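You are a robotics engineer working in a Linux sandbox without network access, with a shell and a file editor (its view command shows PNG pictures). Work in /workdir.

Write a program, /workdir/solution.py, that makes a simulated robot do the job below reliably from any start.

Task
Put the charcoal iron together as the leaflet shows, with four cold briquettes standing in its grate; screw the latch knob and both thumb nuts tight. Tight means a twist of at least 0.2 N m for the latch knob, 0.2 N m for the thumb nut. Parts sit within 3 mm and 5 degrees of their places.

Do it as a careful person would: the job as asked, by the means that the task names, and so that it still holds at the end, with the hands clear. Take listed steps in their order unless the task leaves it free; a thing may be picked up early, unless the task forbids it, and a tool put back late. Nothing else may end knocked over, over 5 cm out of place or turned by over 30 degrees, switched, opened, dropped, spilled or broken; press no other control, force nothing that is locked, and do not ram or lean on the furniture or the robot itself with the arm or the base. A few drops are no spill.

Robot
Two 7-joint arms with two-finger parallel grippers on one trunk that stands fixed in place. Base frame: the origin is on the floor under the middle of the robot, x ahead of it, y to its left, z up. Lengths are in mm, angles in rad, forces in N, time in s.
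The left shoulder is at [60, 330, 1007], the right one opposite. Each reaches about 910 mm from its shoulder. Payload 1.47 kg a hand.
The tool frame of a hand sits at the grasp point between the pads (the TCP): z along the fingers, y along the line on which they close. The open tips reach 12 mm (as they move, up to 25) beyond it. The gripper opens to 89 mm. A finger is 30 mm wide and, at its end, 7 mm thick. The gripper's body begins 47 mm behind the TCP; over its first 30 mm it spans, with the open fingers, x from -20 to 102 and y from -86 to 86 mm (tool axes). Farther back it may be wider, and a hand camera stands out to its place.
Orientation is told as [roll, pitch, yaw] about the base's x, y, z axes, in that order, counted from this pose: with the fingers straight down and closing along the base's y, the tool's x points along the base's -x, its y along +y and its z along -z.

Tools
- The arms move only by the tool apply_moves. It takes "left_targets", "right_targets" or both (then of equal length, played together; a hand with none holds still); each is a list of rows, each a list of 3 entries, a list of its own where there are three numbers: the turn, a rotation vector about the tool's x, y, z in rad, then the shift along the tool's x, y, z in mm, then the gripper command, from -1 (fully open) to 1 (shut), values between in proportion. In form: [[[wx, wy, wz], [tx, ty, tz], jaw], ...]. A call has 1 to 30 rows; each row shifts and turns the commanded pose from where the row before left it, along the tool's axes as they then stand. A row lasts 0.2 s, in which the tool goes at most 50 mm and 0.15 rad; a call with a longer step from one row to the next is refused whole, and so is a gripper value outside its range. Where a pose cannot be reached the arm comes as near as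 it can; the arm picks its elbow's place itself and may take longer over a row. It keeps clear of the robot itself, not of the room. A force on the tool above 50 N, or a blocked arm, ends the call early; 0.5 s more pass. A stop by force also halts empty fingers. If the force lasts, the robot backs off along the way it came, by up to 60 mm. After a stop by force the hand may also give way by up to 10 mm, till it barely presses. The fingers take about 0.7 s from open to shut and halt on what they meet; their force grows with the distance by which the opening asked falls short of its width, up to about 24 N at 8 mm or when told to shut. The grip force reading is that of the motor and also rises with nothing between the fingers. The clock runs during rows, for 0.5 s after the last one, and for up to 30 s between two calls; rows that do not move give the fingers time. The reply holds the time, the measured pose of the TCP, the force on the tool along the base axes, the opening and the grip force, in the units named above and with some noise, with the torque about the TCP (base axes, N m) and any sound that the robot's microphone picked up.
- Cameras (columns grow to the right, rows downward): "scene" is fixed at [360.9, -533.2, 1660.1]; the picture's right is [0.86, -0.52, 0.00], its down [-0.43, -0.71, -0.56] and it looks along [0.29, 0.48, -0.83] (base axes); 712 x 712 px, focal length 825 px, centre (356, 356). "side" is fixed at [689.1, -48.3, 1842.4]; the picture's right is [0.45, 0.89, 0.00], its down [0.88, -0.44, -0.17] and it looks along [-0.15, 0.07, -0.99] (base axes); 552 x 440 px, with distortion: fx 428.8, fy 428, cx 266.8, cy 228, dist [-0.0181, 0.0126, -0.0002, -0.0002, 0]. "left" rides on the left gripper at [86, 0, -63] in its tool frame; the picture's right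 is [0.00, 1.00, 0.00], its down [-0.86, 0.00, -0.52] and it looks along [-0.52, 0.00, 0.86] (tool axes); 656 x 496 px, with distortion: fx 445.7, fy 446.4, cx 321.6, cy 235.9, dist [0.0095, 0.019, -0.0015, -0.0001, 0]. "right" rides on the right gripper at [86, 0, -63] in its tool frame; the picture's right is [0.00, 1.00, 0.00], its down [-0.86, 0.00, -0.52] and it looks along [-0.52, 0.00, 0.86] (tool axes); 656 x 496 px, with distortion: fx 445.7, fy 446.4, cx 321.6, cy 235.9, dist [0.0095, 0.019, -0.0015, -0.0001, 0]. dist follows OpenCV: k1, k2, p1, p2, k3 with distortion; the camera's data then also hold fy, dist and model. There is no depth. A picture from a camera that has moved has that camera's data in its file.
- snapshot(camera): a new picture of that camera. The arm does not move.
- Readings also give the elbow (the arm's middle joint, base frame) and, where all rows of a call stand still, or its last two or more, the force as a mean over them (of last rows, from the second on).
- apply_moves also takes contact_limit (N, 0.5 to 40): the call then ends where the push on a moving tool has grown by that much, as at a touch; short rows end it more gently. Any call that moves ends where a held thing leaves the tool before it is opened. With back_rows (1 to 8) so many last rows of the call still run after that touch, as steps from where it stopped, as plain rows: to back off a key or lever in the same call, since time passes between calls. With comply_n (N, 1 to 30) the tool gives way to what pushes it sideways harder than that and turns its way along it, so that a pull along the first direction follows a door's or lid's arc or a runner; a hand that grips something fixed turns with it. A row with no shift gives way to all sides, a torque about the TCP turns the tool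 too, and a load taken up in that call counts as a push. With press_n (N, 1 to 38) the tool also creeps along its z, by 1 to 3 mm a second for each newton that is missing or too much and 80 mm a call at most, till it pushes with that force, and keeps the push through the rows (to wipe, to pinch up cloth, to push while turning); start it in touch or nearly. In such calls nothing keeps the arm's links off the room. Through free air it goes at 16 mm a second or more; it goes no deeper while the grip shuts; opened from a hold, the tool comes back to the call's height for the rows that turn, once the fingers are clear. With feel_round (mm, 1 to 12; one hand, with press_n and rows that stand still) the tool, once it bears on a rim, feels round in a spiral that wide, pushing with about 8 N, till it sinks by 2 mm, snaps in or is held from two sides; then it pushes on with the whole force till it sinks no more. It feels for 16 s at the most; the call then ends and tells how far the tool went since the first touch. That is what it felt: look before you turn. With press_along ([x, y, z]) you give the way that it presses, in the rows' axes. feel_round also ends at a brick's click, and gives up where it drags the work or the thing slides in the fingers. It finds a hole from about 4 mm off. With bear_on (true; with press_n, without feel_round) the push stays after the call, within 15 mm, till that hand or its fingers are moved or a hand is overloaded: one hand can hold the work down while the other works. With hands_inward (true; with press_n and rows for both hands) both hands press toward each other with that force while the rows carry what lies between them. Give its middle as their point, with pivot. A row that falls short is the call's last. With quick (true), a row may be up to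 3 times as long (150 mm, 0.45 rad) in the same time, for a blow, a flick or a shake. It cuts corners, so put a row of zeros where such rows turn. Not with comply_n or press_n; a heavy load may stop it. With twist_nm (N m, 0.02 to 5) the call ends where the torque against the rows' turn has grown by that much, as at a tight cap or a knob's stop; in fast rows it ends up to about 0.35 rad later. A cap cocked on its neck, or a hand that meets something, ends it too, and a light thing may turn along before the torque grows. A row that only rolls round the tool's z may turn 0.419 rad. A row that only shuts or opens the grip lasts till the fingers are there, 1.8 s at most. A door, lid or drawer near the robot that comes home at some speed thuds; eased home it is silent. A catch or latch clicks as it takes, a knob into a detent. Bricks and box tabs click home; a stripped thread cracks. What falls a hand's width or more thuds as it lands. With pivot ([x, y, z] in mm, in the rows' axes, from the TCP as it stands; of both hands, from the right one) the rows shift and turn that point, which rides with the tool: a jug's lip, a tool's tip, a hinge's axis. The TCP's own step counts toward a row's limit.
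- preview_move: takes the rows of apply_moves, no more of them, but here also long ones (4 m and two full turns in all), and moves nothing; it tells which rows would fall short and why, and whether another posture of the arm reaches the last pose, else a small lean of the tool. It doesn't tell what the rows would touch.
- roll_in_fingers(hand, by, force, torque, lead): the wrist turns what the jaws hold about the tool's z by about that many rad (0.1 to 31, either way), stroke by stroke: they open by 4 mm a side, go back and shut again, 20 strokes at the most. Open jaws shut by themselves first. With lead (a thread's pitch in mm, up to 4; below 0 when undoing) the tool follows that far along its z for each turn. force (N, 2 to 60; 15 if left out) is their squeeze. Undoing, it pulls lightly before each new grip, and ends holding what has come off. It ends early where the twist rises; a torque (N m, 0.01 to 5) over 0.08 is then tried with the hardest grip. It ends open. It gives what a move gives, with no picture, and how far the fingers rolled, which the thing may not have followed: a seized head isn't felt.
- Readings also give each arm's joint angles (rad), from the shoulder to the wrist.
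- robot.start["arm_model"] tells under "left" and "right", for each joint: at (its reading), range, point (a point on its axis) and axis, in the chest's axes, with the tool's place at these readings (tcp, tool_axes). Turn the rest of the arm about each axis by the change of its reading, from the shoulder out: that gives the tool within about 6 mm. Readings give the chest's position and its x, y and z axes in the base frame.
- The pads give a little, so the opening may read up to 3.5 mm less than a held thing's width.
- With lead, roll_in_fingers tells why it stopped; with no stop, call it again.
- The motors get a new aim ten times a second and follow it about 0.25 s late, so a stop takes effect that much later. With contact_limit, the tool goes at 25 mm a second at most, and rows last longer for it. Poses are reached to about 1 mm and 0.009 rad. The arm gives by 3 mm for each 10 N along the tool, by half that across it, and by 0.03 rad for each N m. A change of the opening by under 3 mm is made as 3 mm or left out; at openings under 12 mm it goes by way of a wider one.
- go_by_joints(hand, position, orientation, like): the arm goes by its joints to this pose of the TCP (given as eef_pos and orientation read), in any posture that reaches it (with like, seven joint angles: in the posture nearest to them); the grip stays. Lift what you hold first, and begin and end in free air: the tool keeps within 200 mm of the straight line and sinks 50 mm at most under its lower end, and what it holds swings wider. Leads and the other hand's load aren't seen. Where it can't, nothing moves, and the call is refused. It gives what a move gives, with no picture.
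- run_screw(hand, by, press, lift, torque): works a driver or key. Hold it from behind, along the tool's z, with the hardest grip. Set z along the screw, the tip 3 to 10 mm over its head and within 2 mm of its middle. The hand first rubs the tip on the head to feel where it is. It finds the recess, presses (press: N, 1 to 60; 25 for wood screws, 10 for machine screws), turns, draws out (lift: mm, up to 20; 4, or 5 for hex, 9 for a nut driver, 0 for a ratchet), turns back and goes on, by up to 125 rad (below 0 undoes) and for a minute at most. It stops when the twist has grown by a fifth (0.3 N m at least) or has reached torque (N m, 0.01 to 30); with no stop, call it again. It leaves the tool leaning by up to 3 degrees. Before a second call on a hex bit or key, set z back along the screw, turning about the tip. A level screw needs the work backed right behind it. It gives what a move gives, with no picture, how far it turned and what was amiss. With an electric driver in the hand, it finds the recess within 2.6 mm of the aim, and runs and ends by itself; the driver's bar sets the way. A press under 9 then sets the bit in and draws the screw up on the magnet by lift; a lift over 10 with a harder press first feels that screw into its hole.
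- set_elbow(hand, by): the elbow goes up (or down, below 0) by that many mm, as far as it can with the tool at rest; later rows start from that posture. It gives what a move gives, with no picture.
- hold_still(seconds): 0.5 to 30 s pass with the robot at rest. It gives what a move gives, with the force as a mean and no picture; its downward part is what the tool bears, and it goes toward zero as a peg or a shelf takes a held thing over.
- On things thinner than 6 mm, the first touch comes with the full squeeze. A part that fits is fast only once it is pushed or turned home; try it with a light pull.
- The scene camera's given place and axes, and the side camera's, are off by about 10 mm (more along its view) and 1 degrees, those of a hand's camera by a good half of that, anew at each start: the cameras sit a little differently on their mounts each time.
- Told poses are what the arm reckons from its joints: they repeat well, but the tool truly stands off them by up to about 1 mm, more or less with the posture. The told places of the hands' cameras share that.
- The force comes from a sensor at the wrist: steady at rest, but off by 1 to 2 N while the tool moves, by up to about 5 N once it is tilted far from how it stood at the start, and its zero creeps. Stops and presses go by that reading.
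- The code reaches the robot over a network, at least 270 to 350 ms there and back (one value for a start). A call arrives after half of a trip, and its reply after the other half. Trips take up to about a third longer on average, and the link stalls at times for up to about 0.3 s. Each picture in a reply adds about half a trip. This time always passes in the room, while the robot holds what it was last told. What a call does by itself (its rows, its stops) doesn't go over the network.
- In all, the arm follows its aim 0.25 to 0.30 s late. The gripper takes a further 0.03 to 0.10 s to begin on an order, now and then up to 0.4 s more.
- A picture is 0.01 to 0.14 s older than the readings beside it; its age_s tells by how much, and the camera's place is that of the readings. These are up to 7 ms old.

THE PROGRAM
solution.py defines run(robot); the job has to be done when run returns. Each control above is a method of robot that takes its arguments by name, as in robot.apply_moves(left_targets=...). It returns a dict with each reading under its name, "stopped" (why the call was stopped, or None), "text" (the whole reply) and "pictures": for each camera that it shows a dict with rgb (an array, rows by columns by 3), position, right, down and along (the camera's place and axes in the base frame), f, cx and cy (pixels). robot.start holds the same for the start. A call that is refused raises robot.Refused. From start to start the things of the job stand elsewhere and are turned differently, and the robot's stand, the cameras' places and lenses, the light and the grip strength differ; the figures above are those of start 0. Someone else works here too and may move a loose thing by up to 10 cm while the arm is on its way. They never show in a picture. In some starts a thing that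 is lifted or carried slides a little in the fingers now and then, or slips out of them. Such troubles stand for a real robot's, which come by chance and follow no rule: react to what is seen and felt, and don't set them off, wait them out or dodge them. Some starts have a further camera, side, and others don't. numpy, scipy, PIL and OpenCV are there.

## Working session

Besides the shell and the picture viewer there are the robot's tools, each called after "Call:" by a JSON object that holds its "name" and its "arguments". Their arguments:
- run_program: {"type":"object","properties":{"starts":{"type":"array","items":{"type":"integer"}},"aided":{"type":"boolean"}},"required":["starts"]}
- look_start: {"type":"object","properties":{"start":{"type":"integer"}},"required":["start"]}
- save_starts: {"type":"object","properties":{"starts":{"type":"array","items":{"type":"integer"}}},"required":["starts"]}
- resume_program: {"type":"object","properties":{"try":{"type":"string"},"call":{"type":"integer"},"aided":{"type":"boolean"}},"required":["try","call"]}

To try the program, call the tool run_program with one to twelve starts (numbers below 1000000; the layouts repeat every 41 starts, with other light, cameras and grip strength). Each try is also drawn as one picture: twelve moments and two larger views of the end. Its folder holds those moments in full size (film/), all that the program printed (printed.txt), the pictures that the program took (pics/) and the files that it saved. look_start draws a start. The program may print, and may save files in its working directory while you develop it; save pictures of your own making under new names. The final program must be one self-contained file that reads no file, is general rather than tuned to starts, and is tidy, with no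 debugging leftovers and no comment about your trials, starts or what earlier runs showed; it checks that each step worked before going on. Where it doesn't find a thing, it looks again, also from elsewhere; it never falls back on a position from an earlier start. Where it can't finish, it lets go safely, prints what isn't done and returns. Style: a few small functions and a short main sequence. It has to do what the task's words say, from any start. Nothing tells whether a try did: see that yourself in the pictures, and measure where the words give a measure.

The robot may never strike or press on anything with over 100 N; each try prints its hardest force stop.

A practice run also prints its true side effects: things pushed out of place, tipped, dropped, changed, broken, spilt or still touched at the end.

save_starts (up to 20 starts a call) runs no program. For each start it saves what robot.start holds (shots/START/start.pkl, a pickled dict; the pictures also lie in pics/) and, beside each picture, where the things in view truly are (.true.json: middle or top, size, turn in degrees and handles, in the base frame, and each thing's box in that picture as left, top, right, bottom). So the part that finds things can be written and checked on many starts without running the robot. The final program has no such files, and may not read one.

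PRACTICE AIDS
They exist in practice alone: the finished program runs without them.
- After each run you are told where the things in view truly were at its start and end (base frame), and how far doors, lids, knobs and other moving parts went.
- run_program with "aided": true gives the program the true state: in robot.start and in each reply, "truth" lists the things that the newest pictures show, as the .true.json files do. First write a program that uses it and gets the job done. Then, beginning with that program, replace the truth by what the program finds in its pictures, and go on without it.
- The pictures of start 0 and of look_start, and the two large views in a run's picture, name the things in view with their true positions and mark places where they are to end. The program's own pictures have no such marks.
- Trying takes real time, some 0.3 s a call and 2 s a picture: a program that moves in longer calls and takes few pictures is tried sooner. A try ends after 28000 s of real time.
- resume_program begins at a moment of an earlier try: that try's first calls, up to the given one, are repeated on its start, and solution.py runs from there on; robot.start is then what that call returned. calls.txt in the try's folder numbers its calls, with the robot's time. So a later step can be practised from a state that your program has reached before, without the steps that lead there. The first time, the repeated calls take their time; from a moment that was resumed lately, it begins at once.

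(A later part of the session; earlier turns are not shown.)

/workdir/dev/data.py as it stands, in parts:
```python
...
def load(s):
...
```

```bash
cd /workdir; cat dev/src/7_*.py
```

```text
# ---------------------------------------------------------------- keeping track of the things

PARTS = {"body": 1, "lid": 1, "grate": 1, "shield": 1, "handle": 1, **ROUND_PARTS}
SURE = 0.5
TOUR = [(-110, 400, 250, 31, 320), (100, 400, 200, 31, 320), (130, 220, 180, 40, 300), (-110, 220, 150, 31, 310),
        (0, 350, 100, 15, 330), (130, 80, 110, 35, 300), (0, 0, 90, 5, 290), (-130, 50, 130, 31, 300),
        (0, 0, 180, 55, 280), (0, 0, 230, 31, 250), (0, 130, 280, 10, 320), (240, 110, 180, 55, 480)]


class Bench:
    """The two arms, and the things on the table as far as they are known."""

    def __init__(self, robot):
        self.arms = [Arm(robot, name) for name in ("left", "right")]
        self.active = self.arms[0]
        self.things, self.table = [], TABLE

    def named(self, kind):
        return [thing for thing in self.things if thing.kind == kind]

    def missing(self):
        held = [arm.load.kind for arm in self.arms if arm.load]
        counts = {kind: count - len(self.named(kind)) - held.count(kind) for kind, count in PARTS.items()}
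        return {kind: count for kind, count in counts.items() if count}

    def room(self, *left_out):
        return Room(self.table, [thing for thing in self.things if thing not in left_out])

    def wary_room(self, height=120):
        """A room that allows for parts up to that height whose places are not known."""
        return Room(self.table + height, self.things)

    def park(self, arm):
        if norm(arm.tool()[:3, 3] - arm.rest[:3, 3]) > 20:
            arm.visit(arm.rest, self.wary_room())

    def use(self, arm):
        """Gets the other arm out of this one's way."""
        self.active = arm
        self.park(self.arms[arm is self.arms[0]])

    def look(self, point, yaw, tilt, distance, room, arms=None):
        """A view of a point from about that direction, in a list; an empty one if there is no way there."""
        ways = [(arm, *arm.viewpoint(point, yaw, tilt, distance, room)) for arm in arms or self.arms]
        arm, cost, tool, joints = min(ways, key=lambda way: way[1] + 2 * (way[0] is not self.active))
        if np.isinf(cost):
            return []
        self.use(arm)
        try:
            if arm.opening < FULL_WIDTH:
                arm.grip(FULL_WIDTH)
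            arm.travel(tool, joints, room)
        except Setback:
            return []
        return [arm.snap()]

    def look_around(self, point, distance, room, count=3):
        arm = self.active
        yaw, turn = heading(arm.tool() @ DOWNWARD), -120 * np.sign(arm.joints[6] * arm.chain(arm.joints)[2][0, 6, 2])
        return [view for k in range(count) for view in self.look(point, yaw + k * turn, 10, distance, room)]

    def tour(self, spread=1.0, turn=0):
        """Views all over the board and around it."""
        middle, room = self.named("board")[0].pose[:3, 3], self.wary_room()
        return [view for arm in sorted(self.arms, key=lambda arm: arm is not self.active) for x, y, yaw, tilt, distance in TOUR
                for view in self.look(middle + (spread * x, spread * y * arm.side, 0), yaw * arm.side + turn, tilt, distance, room, [arm])]

    def find_board(self):
        views = []
        for x in (480, 380, 600):
            for arm in sorted(self.arms, key=lambda arm: arm is not self.active):
                views += self.look(np.array([x, 250 * arm.side, TABLE]), 270 * arm.side, 31, 480, self.wary_room(), [arm])
            for place in likely_places("board", views, TABLE + BOARD_THICKNESS, [], 1):
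                place = fit(SHAPES["board"], place, views, [], (24, 16, 10, 6), spreads(20, 2, 0.3, 3))
                return Thing("board", place if place[0, 1] > 0 else place @ spun("z", 180)), views
        raise Setback("the board is not to be seen")

    def survey(self):
        """Finds the board, the leaflet and the large parts, and calibrates the arms on them."""
        board, views = self.find_board()
        leaflet = Thing("leaflet", board.pose @ at(0, 195, -BOARD_THICKNESS))
        self.things = [board, leaflet]
        views += self.tour()
        calibrate(self.arms, [board], views, (24, 16, 10, 6))
        self.table = board.pose[2, 3] - BOARD_THICKNESS
        self.things = [board]
        self.spot(views, [kind for kind in PARTS if kind not in ROUND_PARTS])
        calibrate(self.arms, self.things, views, (6, 4, 3, 3))
        self.table = board.pose[2, 3] - BOARD_THICKNESS
        for thing in self.things[1:]:
            thing.pose = settled(thing.kind, thing.pose, views, screens_for(self.things, thing), self.room(thing))
        leaflet.pose = leaflet_place(board.pose, views, screens_for(self.things))
        self.things.append(leaflet)
        self.complete(views)

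    def spot(self, views, kinds, hunches=(), least=SURE):
        """Adds the missing parts of these kinds that the views show. Gives the doubtful places."""
        doubtful = []
        for kind, count in self.missing().items():
            if kind in kinds:
                for quality, place in candidates(kind, count, views, self.things, self.room(), hunches):
                    if quality > least:
                        self.things.append(Thing(kind, place))
                    else:
                        doubtful.append(place)
        return doubtful

    def complete(self, views, hunches=()):
        """Looks closer, and then from elsewhere, until no part is missing."""
        for spread, turn in ((1, 0), (1.3, 40), (0.8, -40)):
            for place in self.spot(views, PARTS, hunches):
                self.spot(self.look_around(place[:3, 3], 260, self.wary_room()), PARTS, [place], SURE - 0.05)
            if not self.missing():
                return
            views = self.tour(spread, turn)
        self.spot(views, PARTS, hunches, SURE - 0.05)
        if self.missing():
            raise Setback(f"not found: {', '.join(self.missing())}")

    def search(self, part):
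        """Finds a part again that is not where it was taken to be."""
        self.things = [thing for thing in self.things if thing is not part]
        self.complete(self.look_around(part.middle(), 340, self.wary_room()), [part.pose])

    def refit(self, thing, views, spread, held=(), widely=False):
        """A thing's pose by fresh views, and how well they bear it out."""
        screens, rated = screens_for(self.things, thing) + list(held), []
        guesses = [thing.pose] + ([scan(thing.kind, thing.pose, views, screens, self.room(thing))[1]] if widely else [])
        for guess in guesses:
            place = fit(thing.shape, guess, views, screens, (12, 8, 5, 3, 3), spread)
            rated.append((place, support(thing.shape, place, views, screens) - 0.05 * (guess is not thing.pose)))
        return max(rated, key=lambda pair: pair[1])

    def iron(self):
        """The body, and the parts that have been put on it."""
        return [thing for thing in self.things if thing.kind in PARTS and not thing.loose]

    def follow(self, anchor, seen):
        """Moves the iron over the board to where one of its parts is seen, if that is truly elsewhere."""
        middle = at(*anchor.middle())
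        nudge = vector(inv(middle) @ seen @ inv(anchor.pose) @ middle) * (1, 1, 0, 0, 0, 1)
        if norm(nudge[:3]) + 100 * abs(nudge[5]) > 2.2:
            for thing in self.iron():
                thing.pose = middle @ pose(nudge[:3], nudge[3:]) @ inv(middle) @ thing.pose

    def sight_iron(self, views):
        """How the views show the iron, as a move from where it is taken to be; None if they don't show it there."""
        anchor = max(self.iron(), key=lambda thing: (thing.kind == "lid", thing.kind == "body"))
        seen, quality = self.refit(anchor, views, spreads(3, 2, 0.5, 1.5))
        if quality < 0.3:
            return None
        self.follow(anchor, seen)
        return seen @ inv(anchor.pose)

    def check_iron(self):
        """Makes sure where the iron stands, and looks for it further afield if it has been moved."""
        body, = self.named("body")
        others = [thing for thing in self.things if thing not in self.iron()]
        for distance in (300, 400, 340):
            views = self.look_around(body.middle(), distance, self.wary_room(190), 2 + (distance > 300))
            if self.sight_iron(views) is not None:
                return
            for quality, place in candidates("body", 1, views, others, Room(self.table, others), [body.pose]):
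                if quality > 0.3:
                    self.follow(body, place)
        raise Setback("the iron is not to be seen")

    def review(self):
        """Looks over the whole bench again for loose parts that have moved."""
        views = self.tour()
        for part in [thing for thing in self.things if thing.loose]:
            near = nearest_views(part.middle(), views, screens_for(self.things, part), 5)
            if self.refit(part, near, spreads(1, 1, 1, 1))[1] < SURE - 0.1:
                self.things.remove(part)
        self.complete(views)
```

```bash
cd /workdir; cat dev/src/8_*.py
```

```text
# ---------------------------------------------------------------- handling the parts

Step = namedtuple("Step", "kind host seat entry thread")
STEPS = [Step("grate", "body", at(-19, 0, 12), RIM - 15, 0),
         *[Step("briquette", "grate", at(x, 0, 8), 5, 0) for x in RINGS],
         Step("lid", "body", at(z=RIM), 15, 0),
         Step("knob", "lid", at(NOSE_STUD, 0, LID_THICKNESS), 5, 7),
         Step("shield", "lid", at(np.mean(LID_STUDS), 0, 16), STUD_TOP - 16, 0),
         *[Step("pillar", "lid", at(x, 0, 19), STUD_TOP - 19, 0) for x in LID_STUDS],
         Step("handle", "lid", at(np.mean(LID_STUDS), 0, 64), STUD_TOP - 64, 0),
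         *[Step("nut", "lid", at(x, 0, 86), 5, 7) for x in LID_STUDS]]
PITCH, TIGHT = 1.25, 0.2


def seat_of(bench, step, raised=0):
    return bench.named(step.host)[0].pose @ step.seat @ at(z=raised)


def slides(arm, view):
    """How the load may sit by now, as (pose, axes, spread along them, doubt): as before, sunk, swung or shifted anyhow."""
    place, pinch = view.tool @ inv(arm.grasp), view.tool @ at(z=tip(arm.width) - 5)
    ray = moved(place, arm.load.shape.middle) - view.pose[:3, 3]
    yield place, view.tool, (0.8, 0.8, 0.8), 0
    for down in (-view.tool[2, :3], -(arm.origin @ arm.grasp)[2, :3]):
        axes = view.tool @ spun("y", np.degrees(np.arctan2(down[0], down[2])))
        if abs(axes[:3, 2] @ ray) < 0.9 * norm(ray):
            yield from ((at(*sunk * axes[:3, 2]) @ place, axes, (0.6, 3, 0.8), 0.06) for sunk in (4, 9))
    for turn in (5, -5, 10, -10, 16, -16):
        yield pinch @ spun("y", turn) @ inv(pinch) @ place, view.tool, (0.8, 0.8, 2), 0.1
    for x, z in itertools.product((0, 5, -5), (0, 6)):
        yield pinch @ at(x, 0, z) @ inv(pinch) @ place, view.tool, (2, 2, 5), 0.2


def check_load(arm):
    """Fits how the part sits between the fingers. Gives the view, in a list; an empty one if nothing fits."""
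    part, view, rated = arm.load, arm.snap(), []
    for guess, axes, (across, along, turn), doubt in slides(arm, view):
        spread = np.r_[across, 0.4, along, np.radians([0.5, turn, 0.8])]
        guess = fit(part.shape, guess, [view], [], (14, 9, 6, 4, 3, 3), spread, axes)
        rated.append((support(part.shape, guess, [view], []) - doubt, guess))
    quality, part.pose = max(rated, key=lambda pair: pair[0])
    if quality < 0.18:
        return []
    arm.grasp = inv(part.pose) @ view.tool
    return [view]


def pick(bench, part, hop):
    """Takes a part, after a close look at it."""
    arm, grasp, part.pose = hop.arm, hop.grasp, hop.source
    bench.use(arm)
    arm.grip(opening(part.kind))
    arm.hover(part.pose @ grasp, bench.wary_room(moved(part.pose, part.shape.corners)[:, 2].max() - bench.table))
    tilt = 0.2 if lean(part.pose) % 90 < 1 or lean(part.pose) % 90 > 89 else 3
    place, quality = bench.refit(part, [arm.snap()], spreads(3, 0.4, tilt, 4), widely=True)
    if quality < 0.2 or norm(moved(place, part.shape.middle) - part.middle()) > 4:
        bench.search(part)
        raise Setback(f"the {part.kind} has moved")
    part.pose, tool = place, place @ grasp
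    arm.move(at(z=arm.tool()[2, 3] - tool[2, 3] - 10) @ tool)
    if not arm.move(tool, stride=5, contact_limit=6) and arm.tool()[2, 3] > tool[2, 3] + 2:
        raise Setback(f"the fingers met something above the {part.kind}")
    arm.grip(0)
    if not -4 < arm.width - GRIPS[part.kind][0] < 2.5:
        raise Setback(f"the {part.kind} is not rightly between the fingers")
    bench.things.remove(part)
    arm.load, arm.grasp, arm.origin = part, grasp, part.pose
    arm.withdraw(bench.room())
    check_load(arm)


def carry(bench, arm, targets, extra=0):
    """Brings the load over the handiest of some poses, and gives that one."""
    room = bench.room()
    costs = options([arm], arm.load.kind, targets, arm.grasp[None], room, 0).ravel() + extra
    if np.isinf(costs.min()):
        raise Setback(f"the {arm.load.kind} cannot be set down as it is held")
    arm.hover(targets[costs.argmin()] @ arm.grasp, room)
    return targets[costs.argmin()]


def lower(arm, target, entry):
    """Lowers the load into a seat that begins so far above the target. Tells whether it went home."""
    def height():
        return (arm.tool() @ inv(arm.grasp))[2, 3] - target[2, 3]

    arm.move(at(z=entry + 6) @ target @ arm.grasp, stride=15)
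    if arm.move(at(z=entry - 10) @ target @ arm.grasp, stride=3, contact_limit=4) and entry < 8:
        return False
    if height() > max(entry - 5, 1.8):
        arm.press(0.8, press_n=6, feel_round=4)
    if entry > 8 and height() < entry - 2:
        for _ in range(3):
            if height() > 1.5:
                arm.press(min(1.5 + height() / 14, 6), press_n=6, comply_n=2)
    return -5 < height() < 2.4


def release(bench, arm):
    part, arm.load = arm.load, None
    part.pose = arm.tool() @ inv(arm.grasp)
    arm.grip(GRIPS[part.kind][0] + PLAY - 3)
    bench.things.append(part)
    arm.withdraw(bench.room())
    return part


def set_down(bench, arm, targets, extra=0):
    """Puts the load on the board or the table, and looks how it has come to rest."""
    target = carry(bench, arm, targets, extra)
    doubt = 3 if check_load(arm) else 20
    arm.move(at(z=doubt + 3) @ target @ arm.grasp, stride=15)
    arm.move(at(z=-doubt) @ target @ arm.grasp, stride=3, contact_limit=3)
    part = release(bench, arm)
    views = bench.look_around(part.middle(), 240, bench.room(), 2)
    place, quality = bench.refit(part, views, spreads(5, 2, 6, 10), widely=True)
    if quality < SURE:
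        return bench.search(part)
    part.pose = settled(part.kind, place, views, screens_for(bench.things, part), bench.room(part))


def fetch(bench, step):
    """Picks a loose part for a step, by way of the board if it has to be turned or handed over. Gives the arm."""
    for _ in range(4):
        if step.kind in bench.missing():
            bench.complete([])
        seats = alike(step.kind, seat_of(bench, step, step.thread))
        parts = [(part, bench.room(part)) for part in bench.named(step.kind) if part.loose]
        hops = [(best_hop(bench.arms, step.kind, part.pose, seats, room), part, True) for part, room in parts]
        if min(hop.cost for hop, *_ in hops) > 16:
            hops += [(detour(bench.arms, part, seats, bench.named("board")[0].pose, room), part, False) for part, room in parts]
        hop, part, direct = min(hops, key=lambda option: option[0].cost)
        if not hop.arm:
            break
        pick(bench, part, hop)
        if direct:
            return hop.arm
        set_down(bench, hop.arm, alike(step.kind, hop.target))
    raise Setback(f"there is no way to bring the {step.kind} to its seat")


def insert(bench, arm, step):
    """Puts the load in its seat and lets go."""
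    host, = bench.named(step.host)
    target = carry(bench, arm, alike(step.kind, seat_of(bench, step, step.thread)))
    for _ in range(3):
        views = check_load(arm)
        if not views:
            raise Setback(f"the {step.kind} has shifted in the fingers")
        seen = bench.refit(host, views, spreads(0.7, 0.4, 0.05, 0.2), screens_for([arm.load]))[0]
        if lower(arm, at(*(seen @ inv(host.pose) @ target - target)[:2, 3]) @ target, step.entry):
            return release(bench, arm)
        arm.withdraw(bench.room())
    raise Setback(f"the {step.kind} does not go into its seat")


def sits(bench, part, step, raised=0):
    """Looks at a part from two sides, and tells whether it is in its seat, or up to so far above it."""
    like = alike(part.kind, seat_of(bench, step))
    turn = inv(seat_of(bench, step)) @ like[np.argmax(like[:, :3, 0] @ part.pose[:3, 0])]
    views = bench.look_around(part.middle(), 220 + part.shape.radius / 2, bench.room(), 2)
    sighted, rated = bench.sight_iron(views), []
    if sighted is None:
        raise Setback("the iron is not where it was")
    for height in {0, raised / 2, raised}:
        part.pose = sighted @ seat_of(bench, step, height) @ turn
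        rated.append(bench.refit(part, views, spreads(2, 2, 3, 2)))
    seen, quality = max(rated, key=lambda pair: pair[1])
    error = vector(inv(sighted @ seat_of(bench, step) @ turn) @ seen) * (1, 1, 1, 1, 1, part.kind not in ROUND_PARTS)
    part.pose = seat_of(bench, step) @ turn @ pose((*error[:2], np.clip(error[2], 0, raised)), (0, 0, error[5]))
    return quality > 0.25 and norm(error[:2]) < 3 and -4 < error[2] < raised + 3 and np.degrees(norm(error[3:])) < 5


def regrip(arm, tool, kind):
    """Opens, rolls back to a pose and shuts again."""
    roll = np.degrees(vector(inv(arm.aimed()) @ tool)[5])
    back = [(np.eye(4), opening(kind))] + [(spun("z", roll / 8), opening(kind))] * 8
    shift = inv(arm.aimed() @ spun("z", roll)) @ tool
    arm.play(back + [(shift, opening(kind)), (np.eye(4), opening(kind)), (np.eye(4), 0)])
    if abs(arm.width - GRIPS[kind][0]) > 4:
        raise Setback(f"the {kind} is not between the fingers")


def greatest_twist(arm, zero):
    """Turns on in small steps, until the twist is well above the one asked for."""
    twist = 0
    for _ in range(18):
        arm.play([(spun("z", 1.8), 0)])
        twist = max(twist, arm.torque[2] - zero)
        if twist > 1.5 * TIGHT:
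            break
    return twist


def screw(bench, part, step):
    """Turns a part down its stud, stroke by stroke, until it is tight."""
    width, _, height = GRIPS[part.kind]
    tool = at(*part.pose[:2, 3], seat_of(bench, step)[2, 3] + height - 2.5) @ DOWNWARD @ at(z=-tip(width))
    arm, tool, half = stroke_window(bench.arms, part.kind, tool, bench.room(part))
    bench.use(arm)
    arm.grip(opening(part.kind))
    arm.hover(tool, bench.room())
    place, quality = bench.refit(part, [arm.snap()], spreads(1, 0.4, 0.1, 1))
    tool = at(*(place - part.pose)[:2, 3] * (quality > 0.4)) @ tool
    if not arm.move(tool, stride=5, contact_limit=6):
        raise Setback(f"the fingers met something beside the {part.kind}")
    free, zero, stiff, tight = arm.force, arm.torque[2], False, False
    stroke = [(at(z=PITCH * half / 180), 0)] + [(spun("z", 2 * half / (half // 4)), 0)] * int(half // 4)
    for _ in range(int(9 * 180 / half) + 4):
        regrip(arm, tool @ spun("z", -half), part.kind)
        across = arm.told[:3, 1]
        tool = at(*np.clip(0.08 * (arm.force - free) @ across, -0.6, 0.6) * across) @ tool
        tight = stiff and greatest_twist(arm, zero) > 1.3 * TIGHT
        if tight:
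            break
        stiff = not arm.play(stroke, twist_nm=0.16)
    arm.grip(opening(part.kind))
    arm.withdraw(bench.room())
    if not (tight and sits(bench, part, step)):
        raise Setback(f"the {part.kind} is not screwed home")


def recover(bench):
    """After a setback: puts back what is held, frees the hand and finds what was lost."""
    arm = bench.active
    part = arm.load
    if part and arm.width < GRIPS[part.kind][0] - 6:
        arm.load, part.pose = None, at(*arm.tool()[:2, 3], arm.origin[2, 3]) @ pose(turn=vector(arm.origin)[3:])
        arm.withdraw(bench.room())
        return bench.search(part)
    if not part and arm.opening == 0:
        arm.grip(arm.width + PLAY)
    arm.withdraw(bench.room())
    if part:
        spots = free_spots(bench.named("board")[0].pose, part.shape.radius, bench.room())[:5]
        places = [alike(part.kind, arm.origin)] + [standing_at(spot) for spot in spots]
        places += [lying_at(spot, part.kind) for spot in spots if part.kind in ROUND_PARTS]
        extra = [0 if part.kind not in ROUND_PARTS else 20] + [10] * len(spots) + [15] * len(spots)
        set_down(bench, arm, np.concatenate(places), np.concatenate([[cost] * len(some) for cost, some in zip(extra, places)]))


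def carry_out(bench, step):
    """Does one step of the leaflet, trying again after setbacks. Tells whether it is done."""
    part = None
    for attempt in range(12):
        try:
            if attempt:
                recover(bench)
                bench.check_iron()
            if attempt % 4 == 3:
                bench.review()
            if part not in bench.things:
                part = insert(bench, fetch(bench, step), step)
            if not sits(bench, part, step, step.thread):
                bench.search(part)
                raise Setback(f"the {step.kind} is not in its seat")
            if step.thread:
                screw(bench, part, step)
            part.loose = False
            return True
        except Setback as setback:
            print(f"Setback: {setback}.")
    return False


def clear_hands(bench):
    """Puts down whatever is still held, and moves both arms away."""
    for _ in range(3):
        try:
            if bench.active.load or bench.active.opening == 0:
                recover(bench)
            for arm in bench.arms:
                bench.park(arm)
            return
        except Setback as setback:
            print(f"Setback: {setback}.")


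def run(robot):
    bench, remaining = Bench(robot), list(STEPS)
    try:
        bench.survey()
        bench.check_iron()
        while remaining and carry_out(bench, remaining[0]):
            remaining.pop(0)
    except Setback as setback:
        print(f"Setback: {setback}.")
    clear_hands(bench)
    print(f"Not done: {', '.join(step.kind for step in remaining)}." if remaining else "The iron is put together.")
```

```bash
cd /workdir; cat dev/tw.py | head -30; python3 dev/tw.py runs/021_start* 2>&1 | cut -c1-220 | head -60; ls runs | tail -12; ls runs/021_start4
```

```text
"twist sequences"
import re,sys
for r in sys.argv[1:]:
  print('==',r);L=open(f'/workdir/runs/{r}/log.txt').read().split('\n');cur=None;n=0
  for i,l in enumerate(L):
    if '==== STEP' in l and ('knob' in l or 'nut' in l): print(l.split()[4],end=' ');n=0
    if 'twist_nm' in l: n+=1
    if 'roll_' in l: print('    ',l[:400])
    if '> greatest_twist' in l: cur=[re.search(r'Tz (\S+)',L[i-1]).group(1),'|']
    elif '< greatest_twist' in l: print(n,'strokes',l.split()[0],' '.join(cur).replace('0.','.'),'=>',l.split()[-1][:5]);cur=None
    elif cur is not None: cur.append(re.search(r'Tz (\S+)',l).group(1))
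== runs/021_start1
Traceback (most recent call last):
  File "/workdir/dev/tw.py", line 4, in <module>
    print('==',r);L=open(f'/workdir/runs/{r}/log.txt').read().split('\n');cur=None;n=0
                    ~~~~^^^^^^^^^^^^^^^^^^^^^^^^^^^^^^
FileNotFoundError: [Errno 2] No such file or directory: '/workdir/runs/runs/021_start1/log.txt'
020_start0
020_start13
020_start5
020_start7
021_start1
021_start19
021_start21
021_start26
021_start30
021_start4
021_start7
021_start9
calls.txt
film
film.png
log.txt
miss.txt
pics
printed.txt
solution.py
state0.pkl
state1.pkl
state10.pkl
state11.pkl
state2.pkl
state3.pkl
state4.pkl
state5.pkl
state6.pkl
state7.pkl
state8.pkl
state9.pkl
views.pkl
```

```bash
cd /workdir; python3 dev/tw.py 021_start{1,4,7,9,30} 020_start{0,5,13} 2>&1 | cut -c1-220; dev/lg 021_start4 606 622 170
```

```text
== 021_start1
6 20 strokes [418 -.06 | .23 .19 .17 .11 .03 .09 .17 .21 .26 .29 .29 .36 => 0.37
11 13 strokes [625 .0 | .09 .06 .03 -.03 .09 .15 .18 .16 .23 .19 .24 .26 .34 => 0.350
12 13 strokes [716 .04 | .23 .25 .24 .25 .24 .19 .17 .15 .14 .1 .09 .06 .0 .04 .15 .21 .21 .33 => 0.33
== 021_start4
6 22 strokes [394 .04 | .15 .11 .12 .12 .13 .07 .13 .19 .24 .24 .29 .28 .35 => 0.329
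11 13 strokes [610 .06 | .22 .23 .26 .21 .22 .19 .18 .15 .16 .14 .11 .11 .1 .06 .03 .03 .13 .19 => 0.23
== 021_start7
6 20 strokes [387 .07 | .26 .21 .2 .18 .15 .1 .16 .25 .28 .29 .35 => 0.339
11 13 strokes [594 .06 | .22 .2 .26 .22 .25 .21 .17 .17 .16 .12 .1 .09 .03 .04 .15 .2 .24 .29 => 0.3
12 13 strokes [680 .01 | .09 .03 .08 .14 .2 .23 .23 .24 .25 .31 .36 => 0.35
== 021_start9
6 22 strokes [355 -.16 | .29 .28 .29 .38 => 0.39
11 13 strokes [552 .0 | .03 .12 .21 .23 .25 .28 .33 => 0.33
12 13 strokes [626 .08 | .27 .27 .32 => 0.32
== 021_start30
6 20 strokes [527 -.01 | .11 -.09 .09 .17 .2 .3 .29 .36 => 0.35
11 13 strokes [733 .07 | .18 .16 .13 .13 .11 .07 .04 .03 .1 .17 .21 .25 .3 .3 .25 .22 .23 .21 => 0.27
12 13 strokes [828 .02 | .01 .11 .18 .22 .25 .29 .24 .29 .23 .23 .23 .2 .19 .16 .15 .12 .11 .09 => 0.26
14 strokes [848 .04 | .1 .08 .02 .01 .1 .17 .25 .26 .24 .24 .21 .21 .2 .18 .17 .14 .11 .09 => 0.23
15 strokes [868 .04 | .1 .09 .06 .02 .06 .14 .22 .29 .31 .26 .23 .21 .16 .16 .16 .13 .08 .09 => 0.28
== 020_start0
6 20 strokes [441 .09 | .28 .3 .32 .34 .38 .42 => 0.329
11 13 strokes [688 .07 | .2 .19 .15 .16 .09 .17 .22 .21 .24 .26 .29 .23 .27 .34 => 0.27
12 13 strokes [770 .0 | .06 .03 .12 .19 .21 .21 .22 .25 .27 .29 .33 => 0.33
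== 020_start5
6 7 strokes [329 .01 | .01 .01 .01 .01 .01 .02 .01 .01 .0 .01 .01 .01 .01 .01 => 0.01
20 strokes [365 -.07 | .15 .19 .17 .11 .04 .09 .14 .16 .17 .24 => 0.31
11 13 strokes [573 .01 | .01 .05 .11 .14 .18 .18 .21 .19 .24 .23 .23 .3 .27 .32 => 0.31
12 13 strokes [660 .03 | .15 .11 .1 .02 .03 .11 .17 .23 .24 .26 .29 .27 .3 .34 => 0.310
== 020_start13
6 20 strokes [423 -.1 | .24 => 0.339
11 6 strokes [658 -.02 | .02 .02 .01 .02 .02 .02 .02 .02 .02 .02 .02 .02 .02 .01 => 0.04
7 strokes [674 -.01 | .02 .03 .02 .02 .02 .01 .01 .02 .03 .02 .01 .02 .02 .02 => 0.04
8 strokes [690 -.02 | .02 .01 .01 .01 .01 .01 .01 .02 .01 .01 .02 .02 .01 .02 => 0.04
9 strokes [706 -.01 | .02 .02 .01 .01 .01 .0 .02 .01 .02 .02 .01 .01 .01 .01 => 0.03
13 strokes [728 .01 | .1 .05 .08 .12 .16 .18 .22 .18 .26 .2 .24 .29 .3 .34 => 0.33
12 13 strokes [814 .06 | .13 .17 .21 .19 .21 .21 .17 .16 .13 .14 .05 .08 .16 .23 => 0.17
14 strokes [818 -.01 | .29 .34 => 0.350
[606 1376s] . l 1 p [614.6 146.7 939. ] w 27.6 F [-0.6 0.6 1.4] Tz 0.06 
[607 1377s] . l 1 p [614.6 146.7 939. ] w 27.6 F [-0.5 0.5 1.3] Tz 0.03 
[608 1378s] . l 1 p [614.6 146.7 939. ] w 27.1 F [-0.5 0.3 1. ] Tz 0.03 
[609 1380s] . l 1 p [614.7 146.8 939. ] w 27.1 F [-0.3 0.2 1. ] Tz 0.13 
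[610 1381s] . l 1 p [614.8 146.8 939. ] w 27.1 F [-0.3 0.2 1. ] Tz 0.19 
[610 1381s] < greatest_twist 0.23
[611 1388s] . l 22 {'twist_nm': 0.16} p [614.4 146.7 938.5] w 27.6 F [-0.5 0.3 1.2] Tz 0.04 
[612 1392s] . l 12 p [615. 147.9 938.8] w 38.0 F [-0.4 -0.6 0.7] Tz 0.03 
[612 1392s] ! SETBACK screw the nut is not between the fingers
[612 1392s] > recover 
[613 1393s] . l 2 p [613.9 147.5 938.3] w 49.2 F [-0.3 0.4 0.9] Tz 0.02 
[614 1395s] . l 5 p [614. 147.8 946.7] w 49.2 F [-0.4 0.1 0.9] Tz 0.02 
[614 1395s] > check_iron 
[615 1397s] . l 2 p [614. 147.8 946.8] w 88.8 F [-0.4 0.3 1. ] Tz 0.02 
[615 1397s] = refit lid q0.00 moved [0. 0. 0.] est[614.6 49.7 870.4] lean0.1 err[ 0.6 -1.3 -0.6] tilt0 dyaw0.2
[615 1397s] = candidates body []
[615 1397s] = refit lid q0.00 moved [0. 0. 0.] est[614.6 49.7 870.4] lean0.1 err[ 0.6 -1.3 -0.6] tilt0 dyaw0.2
[615 1397s] = candidates body []
[615 1397s] = refit lid q0.00 moved [0. 0. 0.] est[614.6 49.7 870.4] lean0.1 err[ 0.6 -1.3 -0.6] tilt0 dyaw0.2
[615 1397s] = candidates body []
[615 1397s] ! SETBACK check_iron the iron is not to be seen
[615 1397s] > recover 
[616 1400s] . l 5 p [614.1 148.4 957.7] w 88.8 F [-0.4 0.3 1. ] Tz 0.02 
[616 1400s] > check_iron 
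[616 1400s] = refit lid q0.00 moved [0. 0. 0.] est[614.6 49.7 870.4] lean0.1 err[ 0.6 -1.3 -0.6] tilt0 dyaw0.2
[616 1400s] = candidates body []
[616 1400s] = refit lid q0.00 moved [0. 0. 0.] est[614.6 49.7 870.4] lean0.1 err[ 0.6 -1.3 -0.6] tilt0 dyaw0.2
[616 1400s] = candidates body []
[616 1400s] = refit lid q0.00 moved [0. 0. 0.] est[614.6 49.7 870.4] lean0.1 err[ 0.6 -1.3 -0.6] tilt0 dyaw0.2
[616 1400s] = candidates body []
[616 1400s] ! SETBACK check_iron the iron is not to be seen
[616 1400s] > recover 
[617 1404s] . l 5 p [613.9 150.1 966. ] w 88.8 F [-0.5 0.4 0.9] Tz 0.01 
[617 1404s] > check_iron 
[617 1404s] = refit lid q0.00 moved [0. 0. 0.] est[614.6 49.7 870.4] lean0.1 err[ 0.6 -1.3 -0.6] tilt0 dyaw0.2
[617 1404s] = candidates body []
[617 1404s] = refit lid q0.00 moved [0. 0. 0.] est[614.6 49.7 870.4] lean0.1 err[ 0.6 -1.3 -0.6] tilt0 dyaw0.2
[617 1404s] = candidates body []
[617 1404s] = refit lid q0.00 moved [0. 0. 0.] est[614.6 49.7 870.4] lean0.1 err[ 0.6 -1.3 -0.6] tilt0 dyaw0.2
[617 1404s] = candidates body []
[617 1404s] ! SETBACK check_iron the iron is not to be seen
[617 1404s] > recover 
[618 1408s] . l 5 p [614. 151.6 975.2] w 88.8 F [-0.2 0.3 1. ] Tz 0.02 
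[618 1408s] > check_iron 
[618 1408s] = refit lid q0.00 moved [0. 0. 0.] est[614.6 49.7 870.4] lean0.1 err[ 0.6 -1.3 -0.6] tilt0 dyaw0.2
[618 1408s] = candidates body []
[618 1408s] = refit lid q0.00 moved [0. 0. 0.] est[614.6 49.7 870.4] lean0.1 err[ 0.6 -1.3 -0.6] tilt0 dyaw0.2
[618 1408s] = candidates body []
[618 1408s] = refit lid q0.00 moved [0. 0. 0.] est[614.6 49.7 870.4] lean0.1 err[ 0.6 -1.3 -0.6] tilt0 dyaw0.2
[618 1408s] = candidates body []
[618 1408s] ! SETBACK check_iron the iron is not to be seen
[618 1408s] > recover 
[619 1412s] . l 5 p [613.7 152.3 984.1] w 88.8 F [-0.6 0.4 0.9] Tz 0.02 
[619 1412s] > check_iron 
[619 1412s] = refit lid q0.00 moved [0. 0. 0.] est[614.6 49.7 870.4] lean0.1 err[ 0.6 -1.3 -0.6] tilt0 dyaw0.2
[619 1412s] = candidates body []
[619 1412s] = refit lid q0.00 moved [0. 0. 0.] est[614.6 49.7 870.4] lean0.1 err[ 0.6 -1.3 -0.6] tilt0 dyaw0.2
[619 1412s] = candidates body []
[619 1412s] = refit lid q0.00 moved [0. 0. 0.] est[614.6 49.7 870.4] lean0.1 err[ 0.6 -1.3 -0.6] tilt0 dyaw0.2
[619 1412s] = candidates body []
[619 1412s] ! SETBACK check_iron the iron is not to be seen
[619 1412s] > recover 
[620 1416s] . l 5 p [613.5 154. 993.1] w 88.8 F [-0.6 0.3 0.9] Tz 0.02 
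[620 1416s] > check_iron 
[620 1416s] = refit lid q0.00 moved [0. 0. 0.] est[614.6 49.7 870.4] lean0.1 err[ 0.6 -1.3 -0.6] tilt0 dyaw0.2
[620 1416s] = candidates body []
[620 1416s] = refit lid q0.00 moved [0. 0. 0.] est[614.6 49.7 870.4] lean0.1 err[ 0.6 -1.3 -0.6] tilt0 dyaw0.2
[620 1416s] = candidates body []
[620 1416s] = refit lid q0.00 moved [0. 0. 0.] est[614.6 49.7 870.4] lean0.1 err[ 0.6 -1.3 -0.6] tilt0 dyaw0.2
[620 1416s] = candidates body []
[620 1416s] ! SETBACK check_iron the iron is not to be seen
[620 1416s] > recover 
[621 1420s] . l 5 p [ 613.3 155.7 1011.8] w 88.8 F [-0.5 0.5 1.2] Tz 0.02 
[621 1420s] > check_iron 
[621 1420s] = refit lid q0.00 moved [0. 0. 0.] est[614.6 49.7 870.4] lean0.1 err[ 0.6 -1.3 -0.6] tilt0 dyaw0.2
[621 1420s] = candidates body []
```

```bash
cd /workdir; python3 - <<'E'
import pickle,numpy as np
np.set_printoptions(precision=2,suppress=True,linewidth=200)
d=pickle.load(open('runs/021_start4/views.pkl','rb'))
for v in d['views'][-4:]: print(v['n'],v['name'],v['joints'])
print(np.array(d['start']['arm_model']['left']['range']).T)
E
sed -n '560,566p;610,618p' runs/021_start4/calls.txt | cut -c1-260; dev/lg 021_start4 560 568 150; tail -5 runs/021_start4/log.txt | cut -c1-200; cat dev/ex.py | head -50
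```

```text
2260 left [-0.02  0.21  0.15  2.62 -0.73 -0.69  0.22]
2265 left [ 0.72  0.18 -0.12  2.02 -0.61  0.64  1.22]
2268 left [ 0.35  0.36 -0.05  1.57 -0.17  1.17  1.41]
2272 left [-0.04 -0.02  0.04  2.04  1.15  0.63 -1.51]
[[-3.05 -2.02 -3.05 -0.05 -3.05 -1.66 -3.05]
 [ 3.05  2.06  3.05  3.16  3.05  3.11  3.05]]
560 1218.2 s apply_moves
561 1220.8 s go_by_joints
562 1222.4 s hold_still
563 1223.0 s snapshot
564 1226.5 s apply_moves
565 1230.8 s apply_moves
566 1236.3 s apply_moves
610 1388.3 s apply_moves
611 1391.5 s apply_moves
612 1393.2 s apply_moves
613 1394.8 s apply_moves
614 1396.8 s apply_moves
615 1400.5 s apply_moves
616 1404.3 s apply_moves
617 1408.2 s apply_moves
618 1412.2 s apply_moves
[560 1215s] = refit lid q0.62 moved [ 0.2 -0.3 0. ] est[614.7 49.5 870.5] lean0.2 err[ 0.7 -1.5 -0.5] tilt0 dyaw-0.2
[560 1215s] = refit nut q0.47 moved [-0.4 0.7 3.3] est[614.5 146.1 917.4] lean1.5 err[-0.5 0.1 -4.6] tilt0
[560 1215s] = refit nut q0.65 moved [-0.1 0.9 3.4] est[614.8 146.2 921. ] lean0.5 err[-0.2 0.2 -1. ] tilt0
[560 1215s] = refit nut q0.66 moved [0.1 0.6 1. ] est[615.1 146. 922.1] lean0.7 err[0.1 0. 0.1] tilt0
[560 1215s] < sits True
[560 1215s] > screw 
[561 1218s] . l 2 p [ 616.4 140.3 1056.2] w 37.5 F [-0.2 0.2 0.7] Tz 0.02 
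[564 1222s] = refit nut q0.71 moved [-0.1 -0.1 -0. ] est[614.4 146.1 921.4] lean0.1 err[-0.6 0.1 -0.6] tilt0
[565 1226s] . l 11 cl6 p [614.5 147.4 938.7] w 37.5 F [-0.2 -0.1 1. ] Tz 0.03 
[566 1231s] . l 12 p [614.6 147.2 939.5] w 27.6 F [ 0.7 -0.5 1.1] Tz 0.03 
[567 1236s] . l 22 {'twist_nm': 0.16} p [614.2 146.7 939. ] w 27.6 F [ 2.6 -1.9 2.8] Tz 0.04 
[568 1241s] . l 12 p [614.5 147.3 939.5] w 27.6 F [1.7 0. 1.3] Tz 0.05 
[2272 4397s]  = candidates nut [(0.39, '[ 809.9 -318.7  754.1]', 78)]
[2272 4397s] ! SETBACK review not found: nut
[2272 4397s] > clear_hands 
[2273 4402s]  . go_by l 0  p [ 513.6  359.5 1099.6] w 88.8 F [0.4 0.1 0.6] Tz -0.01   
[2274 4405s]  . go_by l 0  p [ 299.2  480.1 1089.3] w 88.8 F [ 0.7 -0.4  1. ] Tz 0.0   
import time,pickle,sys
sys.path.insert(0,'/workdir/dev')
from base import *
from numpy.linalg import inv,norm
def P(R=np.eye(3),p=(0,0,0)):
    M=np.eye(4);M[:3,:3]=R;M[:3,3]=p;return M
def at(x=0,y=0,z=0): return P(p=(x,y,z))
def sp(a,d): return P(Rot.from_euler(a,d,degrees=True).as_matrix())
def tip(w): return np.sqrt(55**2-(w/2-8.5)**2)-29.7
def G(yaw,tilt,p,depth):
    "tool pose such that the point depth along tool z is at p"
    return P(ori(yaw,tilt),p)@at(z=-depth)
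class B2(Bot):
    def __init__(s,robot):
        super().__init__(robot);s.cmd={h:s.T(h) for h in s.jaw}
        for h in s.jaw: s.jaw[h]=1 if s.r[h+'_width']<60 and s.r[h+'_gripper_force']>10 else max(-1,1-2*s.r[h+'_width']/88.8)
    def T(s,h): return P(*pose(s.r,h))
    def mv(s,h,M=None,w=None,step=45,still=0,**k):
        C=s.cmd[h];M=C if M is None else M
        if w is not None: s.jaw[h]=float(np.clip(1-2*w/88.8,-1,1))
        rr=rows(C[:3,:3],C[:3,3],M[:3,:3],M[:3,3],s.jaw[h],step)+[[[0,0,0],[0,0,0],s.jaw[h]]]*still
        for i in range(0,len(rr),30):
            s.r=s.rb.apply_moves(**{h+'_targets':rr[i:i+30]},**k)
            if s.r['stopped']: break
        s.cmd[h]=s.T(h) if s.r['stopped'] or 'press_n' in k or norm(s.T(h)[:3,3]-M[:3,3])>4 else M
        return s.r
    def up(s,h,z):
        M=s.cmd[h].copy()
        if M[2,3]<z: M[2,3]=z;s.mv(h,M)
    def to(s,h,M,safe=1000):
        s.up(h,safe);A=M.copy();A[2,3]=max(safe,M[2,3])
        assert s.jump(h,A[:3,:3],A[:3,3]);s.cmd[h]=s.T(h);s.mv(h,M)
    def pick(s,h,M,w,name,back=45):
        s.mv(h,w=w);s.to(h,M@at(z=-back));s.snap(h,name+' pre');s.mv(h,M,contact_limit=6);s.show(h,name+' down')
        s.mv(h,w=0,still=2);s.show(h,name+' shut');s.mv(h,at(z=40)@M);s.r=s.rb.hold_still(seconds=.5);s.show(h,name+' lifted');s.snap(h,name+' held')
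    def put(s,h,M,w,name,over=25,feel=5,out=None,limit=4):
        s.to(h,at(z=over)@M);s.r=s.rb.hold_still(seconds=.5);s.snap(h,name+' over')
        s.mv(h,at(z=-4)@M,step=4,contact_limit=limit);s.show(h,name+' touch');d=s.T(h)[:3,3]-M[:3,3];print('   off',d)
        if d[2]>3 and feel:
            s.mv(h,still=4,press_n=10,feel_round=feel,press_along=(s.T(h)[:3,:3].T@[0,0,-1]).tolist());s.show(h,name+' felt');s.txt();d=s.T(h)[:3,3]-M[:3,3];print('   off',d)
            if d[2]>3:
                s.mv(h,at(z=-d[2]-4)@s.cmd[h],step=4,contact_limit=limit+2);s.show(h,name+' touch2');print('   off',s.T(h)[:3,3]-M[:3,3])
        s.snap(h,name+' in')
        if w:
            s.mv(h,w=w,still=1);s.mv(h,s.cmd[h]@at(z=-50));s.snap(h,name+' after')
    def txt(s):
        print('   |',' / '.join(l for l in s.r['text'].split('\n') if not any(l.startswith(k) for k in('left_','right_','chest','time'))))
    def joints(s,h,q,n=0):
        R,p,_,_=s.ch[h].fk(q)
        try: s.r=s.rb.go_by_joints(hand=h,position=p[0].tolist(),orientation=Rot.from_matrix(R[0]@DOWN).as_euler('xyz').tolist(),like=q.tolist())
```

```bash
cd /workdir; python3 - <<'E'
import pickle,numpy as np
np.set_printoptions(precision=2,suppress=True,linewidth=200)
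d=pickle.load(open('runs/021_start4/views.pkl','rb'))
for v in d['views']:
    if 555<v['n']<680: print(v['n'],v['name'],v['joints'])
E
grep -n "^\[6[2-4][0-9] " runs/021_start4/log.txt | grep " \. " | cut -c1-130 | head -14
```

```text
560 left [ 0.24  0.31  0.04  1.42  0.14  1.33 -1.06]
564 left [ 0.32  0.38 -0.    1.48  0.01  1.28 -0.03]
627 left [ 0.61  0.21 -0.05  1.54 -0.32  1.09  0.85]
630 left [-0.09 -0.23  0.12  2.37 -0.62  0.93  1.61]
633 left [-0.16  0.19  0.    2.   -0.24  0.43  0.38]
636 left [ 0.42  0.2  -0.34  2.21 -0.18  0.06  0.29]
639 left [ 0.34 -0.52 -0.32  2.71  0.2   0.46 -0.67]
642 left [-0.24  0.28  0.07  1.66  0.26  1.22 -1.67]
645 left [-0.15  0.57  0.29  1.49  0.51  0.9  -1.42]
648 left [ 0.48  0.57  0.04  1.34  0.06  1.19 -1.07]
651 left [ 0.61 -0.35 -0.19  2.62  0.42  0.41 -0.8 ]
654 left [ 0.65  0.17  0.03  2.69  0.42 -0.7  -0.14]
660 left [ 0.88  0.49 -0.2   1.5  -0.48  1.2   1.76]
663 left [ 0.31  0.34 -0.06  1.58 -0.14  1.3   2.04]
666 left [ 0.32  0.01 -0.06  2.06 -1.04  0.25  1.18]
670 right [ 0.2  -0.18  0.09  2.29 -0.6   1.08  1.82]
673 right [ 0.07  0.17 -0.05  2.01 -0.39  0.48  0.67]
676 right [ 0.53  0.25 -0.31  2.09 -0.59  0.16  0.81]
679 right [ 0.48 -0.44 -0.18  2.69  0.1   0.35 -0.3 ]
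810:[620 1416s]  . apply l 5  p [613.5 154.  993.1] w 88.8 F [-0.6  0.3  0.9] Tz 0.02   
820:[621 1420s]  . apply l 5  p [ 613.3  155.7 1011.8] w 88.8 F [-0.5  0.5  1.2] Tz 0.02   
824:[622 1422s]  . go_by l 0  p [ 613.1  155.8 1012.9] w 88.8 F [-0.5  0.5  1.2] Tz 0.01   
825:[623 1426s]  . go_by l 0  p [ 525.4   33.6 1016.9] w 88.8 F [-0.8  0.5  1.5] Tz -0.04   
826:[624 1429s]  . go_by l 0  p [ 481.1  113.9 1338.6] w 88.8 F [-0.8  0.8  1. ] Tz -0.04   
827:[625 1431s]  . go_by l 0  p [ 606.3   50.6 1097.1] w 88.8 F [-0.8  0.5  1. ] Tz -0.02   
828:[627 1433s]  . snap left 98
832:[628 1437s]   . go_by l 0  p [487.9 410.8 973.2] w 88.8 F [-0.6  0.4  1.5] Tz -0.04   
833:[630 1439s]   . snap left 99
834:[631 1443s]   . go_by l 0  p [671.5 435.6 972.3] w 88.8 F [-0.9  0.7  1. ] Tz -0.04   
835:[633 1445s]   . snap left 100
836:[634 1448s]   . go_by l 0  p [667.4 269.3 943.7] w 88.8 F [-0.8  0.7  0.9] Tz -0.04   
837:[636 1449s]   . snap left 101
838:[637 1453s]   . go_by l 0  p [463.8 290.2 962.6] w 88.8 F [-0.5  0.3  0.5] Tz 0.02   
```

```bash
cd /workdir; cat > solution.py <<'E'
import numpy as np
def run(robot):
    r=robot.start;h='left'
    def show(n,r): print(n,r['time'],r[h+'_eef_pos'],r[h+'_orientation'],'w',r[h+'_width'],r[h+'_gripper_force'],'T',r[h+'_torque'],'q',r[h+'_joint angles'],r[h+'_elbow'],r.get('stopped'))
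    def txt(r): print('   |',' / '.join(l for l in r['text'].split('\n') if not any(l.startswith(k) for k in('left_','right_','chest','time'))))
    show('start',r);print(r['right_eef_pos'],r['right_elbow'])
    txt(robot.preview_move(left_targets=[[[0,0,0],[0,0,-12],0.14]]*5))
    r=robot.apply_moves(left_targets=[[[0,0,0],[0,0,0],1]]*2);show('shut',r)
    T=[]
    for k in range(24):
        r=robot.apply_moves(left_targets=[[[0,0,0.0314],[0,0,0],1]]);T.append((r[h+'_torque'][2],r[h+'_width'],r[h+'_gripper_force']))
    print(T)
    r=robot.apply_moves(left_targets=[[[0,0,0],[0,0,0],0.14]]*2);show('open',r)
    r=robot.roll_in_fingers(hand=h,by=0.6,force=60,torque=0.4);show('roll',r);txt(r)
    r=robot.roll_in_fingers(hand=h,by=0.6,force=60,torque=0.3);show('roll',r);txt(r)
    r=robot.roll_in_fingers(hand=h,by=0.6,force=60,torque=0.24);show('roll',r);txt(r)
    r=robot.apply_moves(left_targets=[[[0,0,0],[0,0,-12],-1]]*5);show('up',r);txt(r)
E
```

```text
(no output)
```

Call:
{"name": "resume_program", "arguments": {"try": "021_start4", "call": 612}}

```text
start 4: the program ran to its end; ended at 1480 s after 31 calls; force stops 0; side effects: none; picture: runs/022_start4/film.png
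truly, at the start (base frame, mm): fire grate middle [539.0, 432.0, 775.0], turned -167.0 degrees; charcoal briquette middle [688.0, 471.0, 772.0], turned 39.0 degrees; charcoal briquette middle [622.0, 265.0, 772.0], turned 147.0 degrees; charcoal briquette middle [428.0, 65.0, 760.0], turned -3.0 degrees; charcoal briquette middle [718.0, 387.0, 772.0], turned 72.0 degrees; iron lid middle [535.0, -245.0, 801.0], turned -90.0 degrees; heat shield middle [655.0, -240.0, 762.0], turned -90.0 degrees; handle pillar middle [413.0, 199.0, 750.0], turned -100.0 degrees; handle pillar middle [518.0, 302.0, 774.0], turned -40.0 degrees; wooden handle middle [730.0, -240.0, 763.0], turned -90.0 degrees; latch knob middle [460.0, 166.0, 766.0], turned 95.0 degrees; thumb nut middle [780.0, 41.0, 750.0], turned -103.0 degrees; thumb nut middle [711.0, -107.0, 759.0], turned -8.0 degrees; iron parts board middle [610.0, 50.0, 752.0], turned -90.0 degrees; charcoal iron middle [615.0, 52.0, 794.0], turned -90.0 degrees
truly, at the end (base frame, mm): fire grate middle [614.0, 71.0, 787.0], turned -91.0 degrees; charcoal briquette middle [616.0, 145.0, 792.0], turned -128.0 degrees; charcoal briquette middle [616.0, 108.0, 792.0], turned 176.0 degrees; charcoal briquette middle [613.0, 38.0, 792.0], turned -125.0 degrees; charcoal briquette middle [613.0, 2.0, 792.0], turned -14.0 degrees; iron lid middle [614.0, 51.0, 871.0], turned -90.0 degrees; heat shield middle [615.0, 81.0, 839.0], turned 90.0 degrees; handle pillar middle [614.0, 16.0, 863.0], turned -135.0 degrees; handle pillar middle [615.0, 146.0, 863.0], turned -177.0 degrees; wooden handle middle [614.0, 82.0, 897.0], turned 90.0 degrees; latch knob middle [615.0, -38.0, 843.0], turned -157.0 degrees; thumb nut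 middle [781.0, 41.0, 750.0], turned -103.0 degrees; thumb nut middle [615.0, 146.0, 915.0], turned 15.0 degrees; charcoal iron middle [615.0, 52.0, 794.0], turned -90.0 degrees; iron parts board middle [610.0, 50.0, 752.0], turned -90.0 degrees; iron leaflet middle [941.0, 51.0, 873.0], turned -82.0 degrees
start 1386.0 [614.7, 147.0, 938.7] [0.0, 0.002, -0.91] w 49.7 0.0 T [-0.04, -0.1, 0.03] q [-0.522, 1.478, 1.948, 1.484, -1.506, 1.955, -3.06] [336.0, 431.8, 1053.1] None
[301.1, -479.7, 1090.2] [-58.1, -259.0, 1270.9]
   | left hand would fall short: row 2, 4 (row 2: joint 7 at its end (1 is at the shoulder); short by 11.0 mm and 0.0 rad; another posture of the arm reaches the last pose)
shut 1388.2 [615.2, 147.3, 938.6] [0.002, 0.002, -0.91] w 27.6 20.1 T [-0.1, -0.12, 0.02] q [-0.522, 1.478, 1.948, 1.484, -1.508, 1.955, -3.06] [336.0, 431.8, 1053.1] None
[(0.0, 27.6, 19.6), (0.0, 27.6, 20.2), (0.0, 27.6, 20.3), (-0.03, 27.6, 19.7), (-0.02, 27.6, 20.2), (-0.01, 27.6, 19.8), (-0.01, 27.6, 19.7), (-0.02, 27.6, 19.5), (-0.02, 27.6, 19.9), (-0.01, 27.6, 19.7), (-0.02, 27.6, 20.2), (-0.01, 27.6, 20.0), (-0.02, 27.6, 20.1), (-0.02, 27.6, 20.3), (-0.01, 27.6, 19.9), (-0.02, 27.6, 19.9), (0.0, 27.6, 19.8), (0.0, 27.6, 20.1), (0.0, 27.6, 19.8), (-0.02, 27.6, 20.4), (-0.02, 27.6, 19.9), (-0.03, 27.6, 19.8), (0.0, 27.6, 20.5), (0.01, 27.6, 20.0)]
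open 1416.8 [614.7, 146.8, 938.6] [0.002, 0.003, -0.911] w 38.0 0.2 T [-0.04, -0.12, 0.02] q [-0.503, 1.52, 1.993, 1.484, -1.557, 1.998, -3.06] [338.1, 429.0, 1043.1] None
roll 1431.2 [615.2, 147.3, 938.5] [0.002, 0.003, -0.445] w 41.6 0.0 T [-0.03, -0.08, 0.02] q [-0.599, 1.121, 1.592, 1.501, -1.124, 1.623, -2.669] [307.1, 435.1, 1135.0] None
   | fingers rolled: 0.593 / strokes: 1
roll 1454.1 [614.8, 146.9, 938.4] [0.0, 0.0, 0.028] w 41.6 0.0 T [0.02, -0.05, 0.02] q [-0.562, 0.829, 1.29, 1.534, -0.805, 1.391, -2.323] [278.0, 407.9, 1194.1] None
   | fingers rolled: 0.593 / strokes: 2
roll 1477.5 [615.1, 147.0, 938.1] [0.003, 0.0, 0.429] w 42.1 0.0 T [0.01, -0.07, 0.02] q [-0.506, 0.724, 1.152, 1.545, -0.677, 1.323, -1.986] [267.1, 389.9, 1212.1] None
   | fingers rolled: 0.593 / strokes: 3
up 1479.5 [614.7, 146.5, 998.8] [0.002, -0.001, 0.429] w 88.3 0.0 T [0.0, -0.09, 0.01] q [-0.482, 0.672, 1.176, 1.419, -0.62, 1.452, -2.028] [257.9, 379.1, 1224.0] None
   | left joints allow a turn about the tool's z of: [1.222, -5.411]
```

```bash
cd /workdir; python3 - <<'E'
import pickle,numpy as np
d=pickle.load(open('runs/021_start4/views.pkl','rb'))
seen=None
for v in d['views']:
    if 555<v['n']<900:
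        for t in v['truth']:
            if t['name']=='thumb nut' and t['centre'][2]>900:
                s=(t['centre'],t['yaw'])
                if s!=seen: print(v['n'],t);seen=s
E
grep -n "regrip\|def screw" dev/sol.py | head; cat dev/rep.py dev/build.py
```

```text
560 {'name': 'thumb nut', 'centre': [615.0, 146.0, 922.0], 'size': [28.0, 28.0, 14.0], 'yaw': 31.0, 'tilt': 0, 'foot_top_z': [915.0, 929.0]}
627 {'name': 'thumb nut', 'centre': [614.0, 147.0, 915.0], 'size': [28.0, 28.0, 14.0], 'yaw': 19.0, 'tilt': 0, 'foot_top_z': [908.0, 922.0]}
1397:def regrip(arm, tool, kind):
1418:def screw(bench, part, step):
1433:        regrip(arm, tool @ spun("z", -half), part.kind)
def rep(f,*pairs):
    f='/workdir/dev/src/'+[x for x in sorted(__import__('os').listdir('/workdir/dev/src')) if x.startswith(str(f))][0]
    s=open(f).read()
    for a,b in zip(pairs[::2],pairs[1::2]):
        assert s.count(a)==1,(s.count(a),a)
        s=s.replace(a,b)
    open(f,'w').write(s)
    exec(open('/workdir/dev/build.py').read())
import glob
src=''.join(open(f).read() for f in sorted(glob.glob('/workdir/dev/src/*.py')))
open('/workdir/dev/sol.py','w').write(src.rstrip()+'\n')
```

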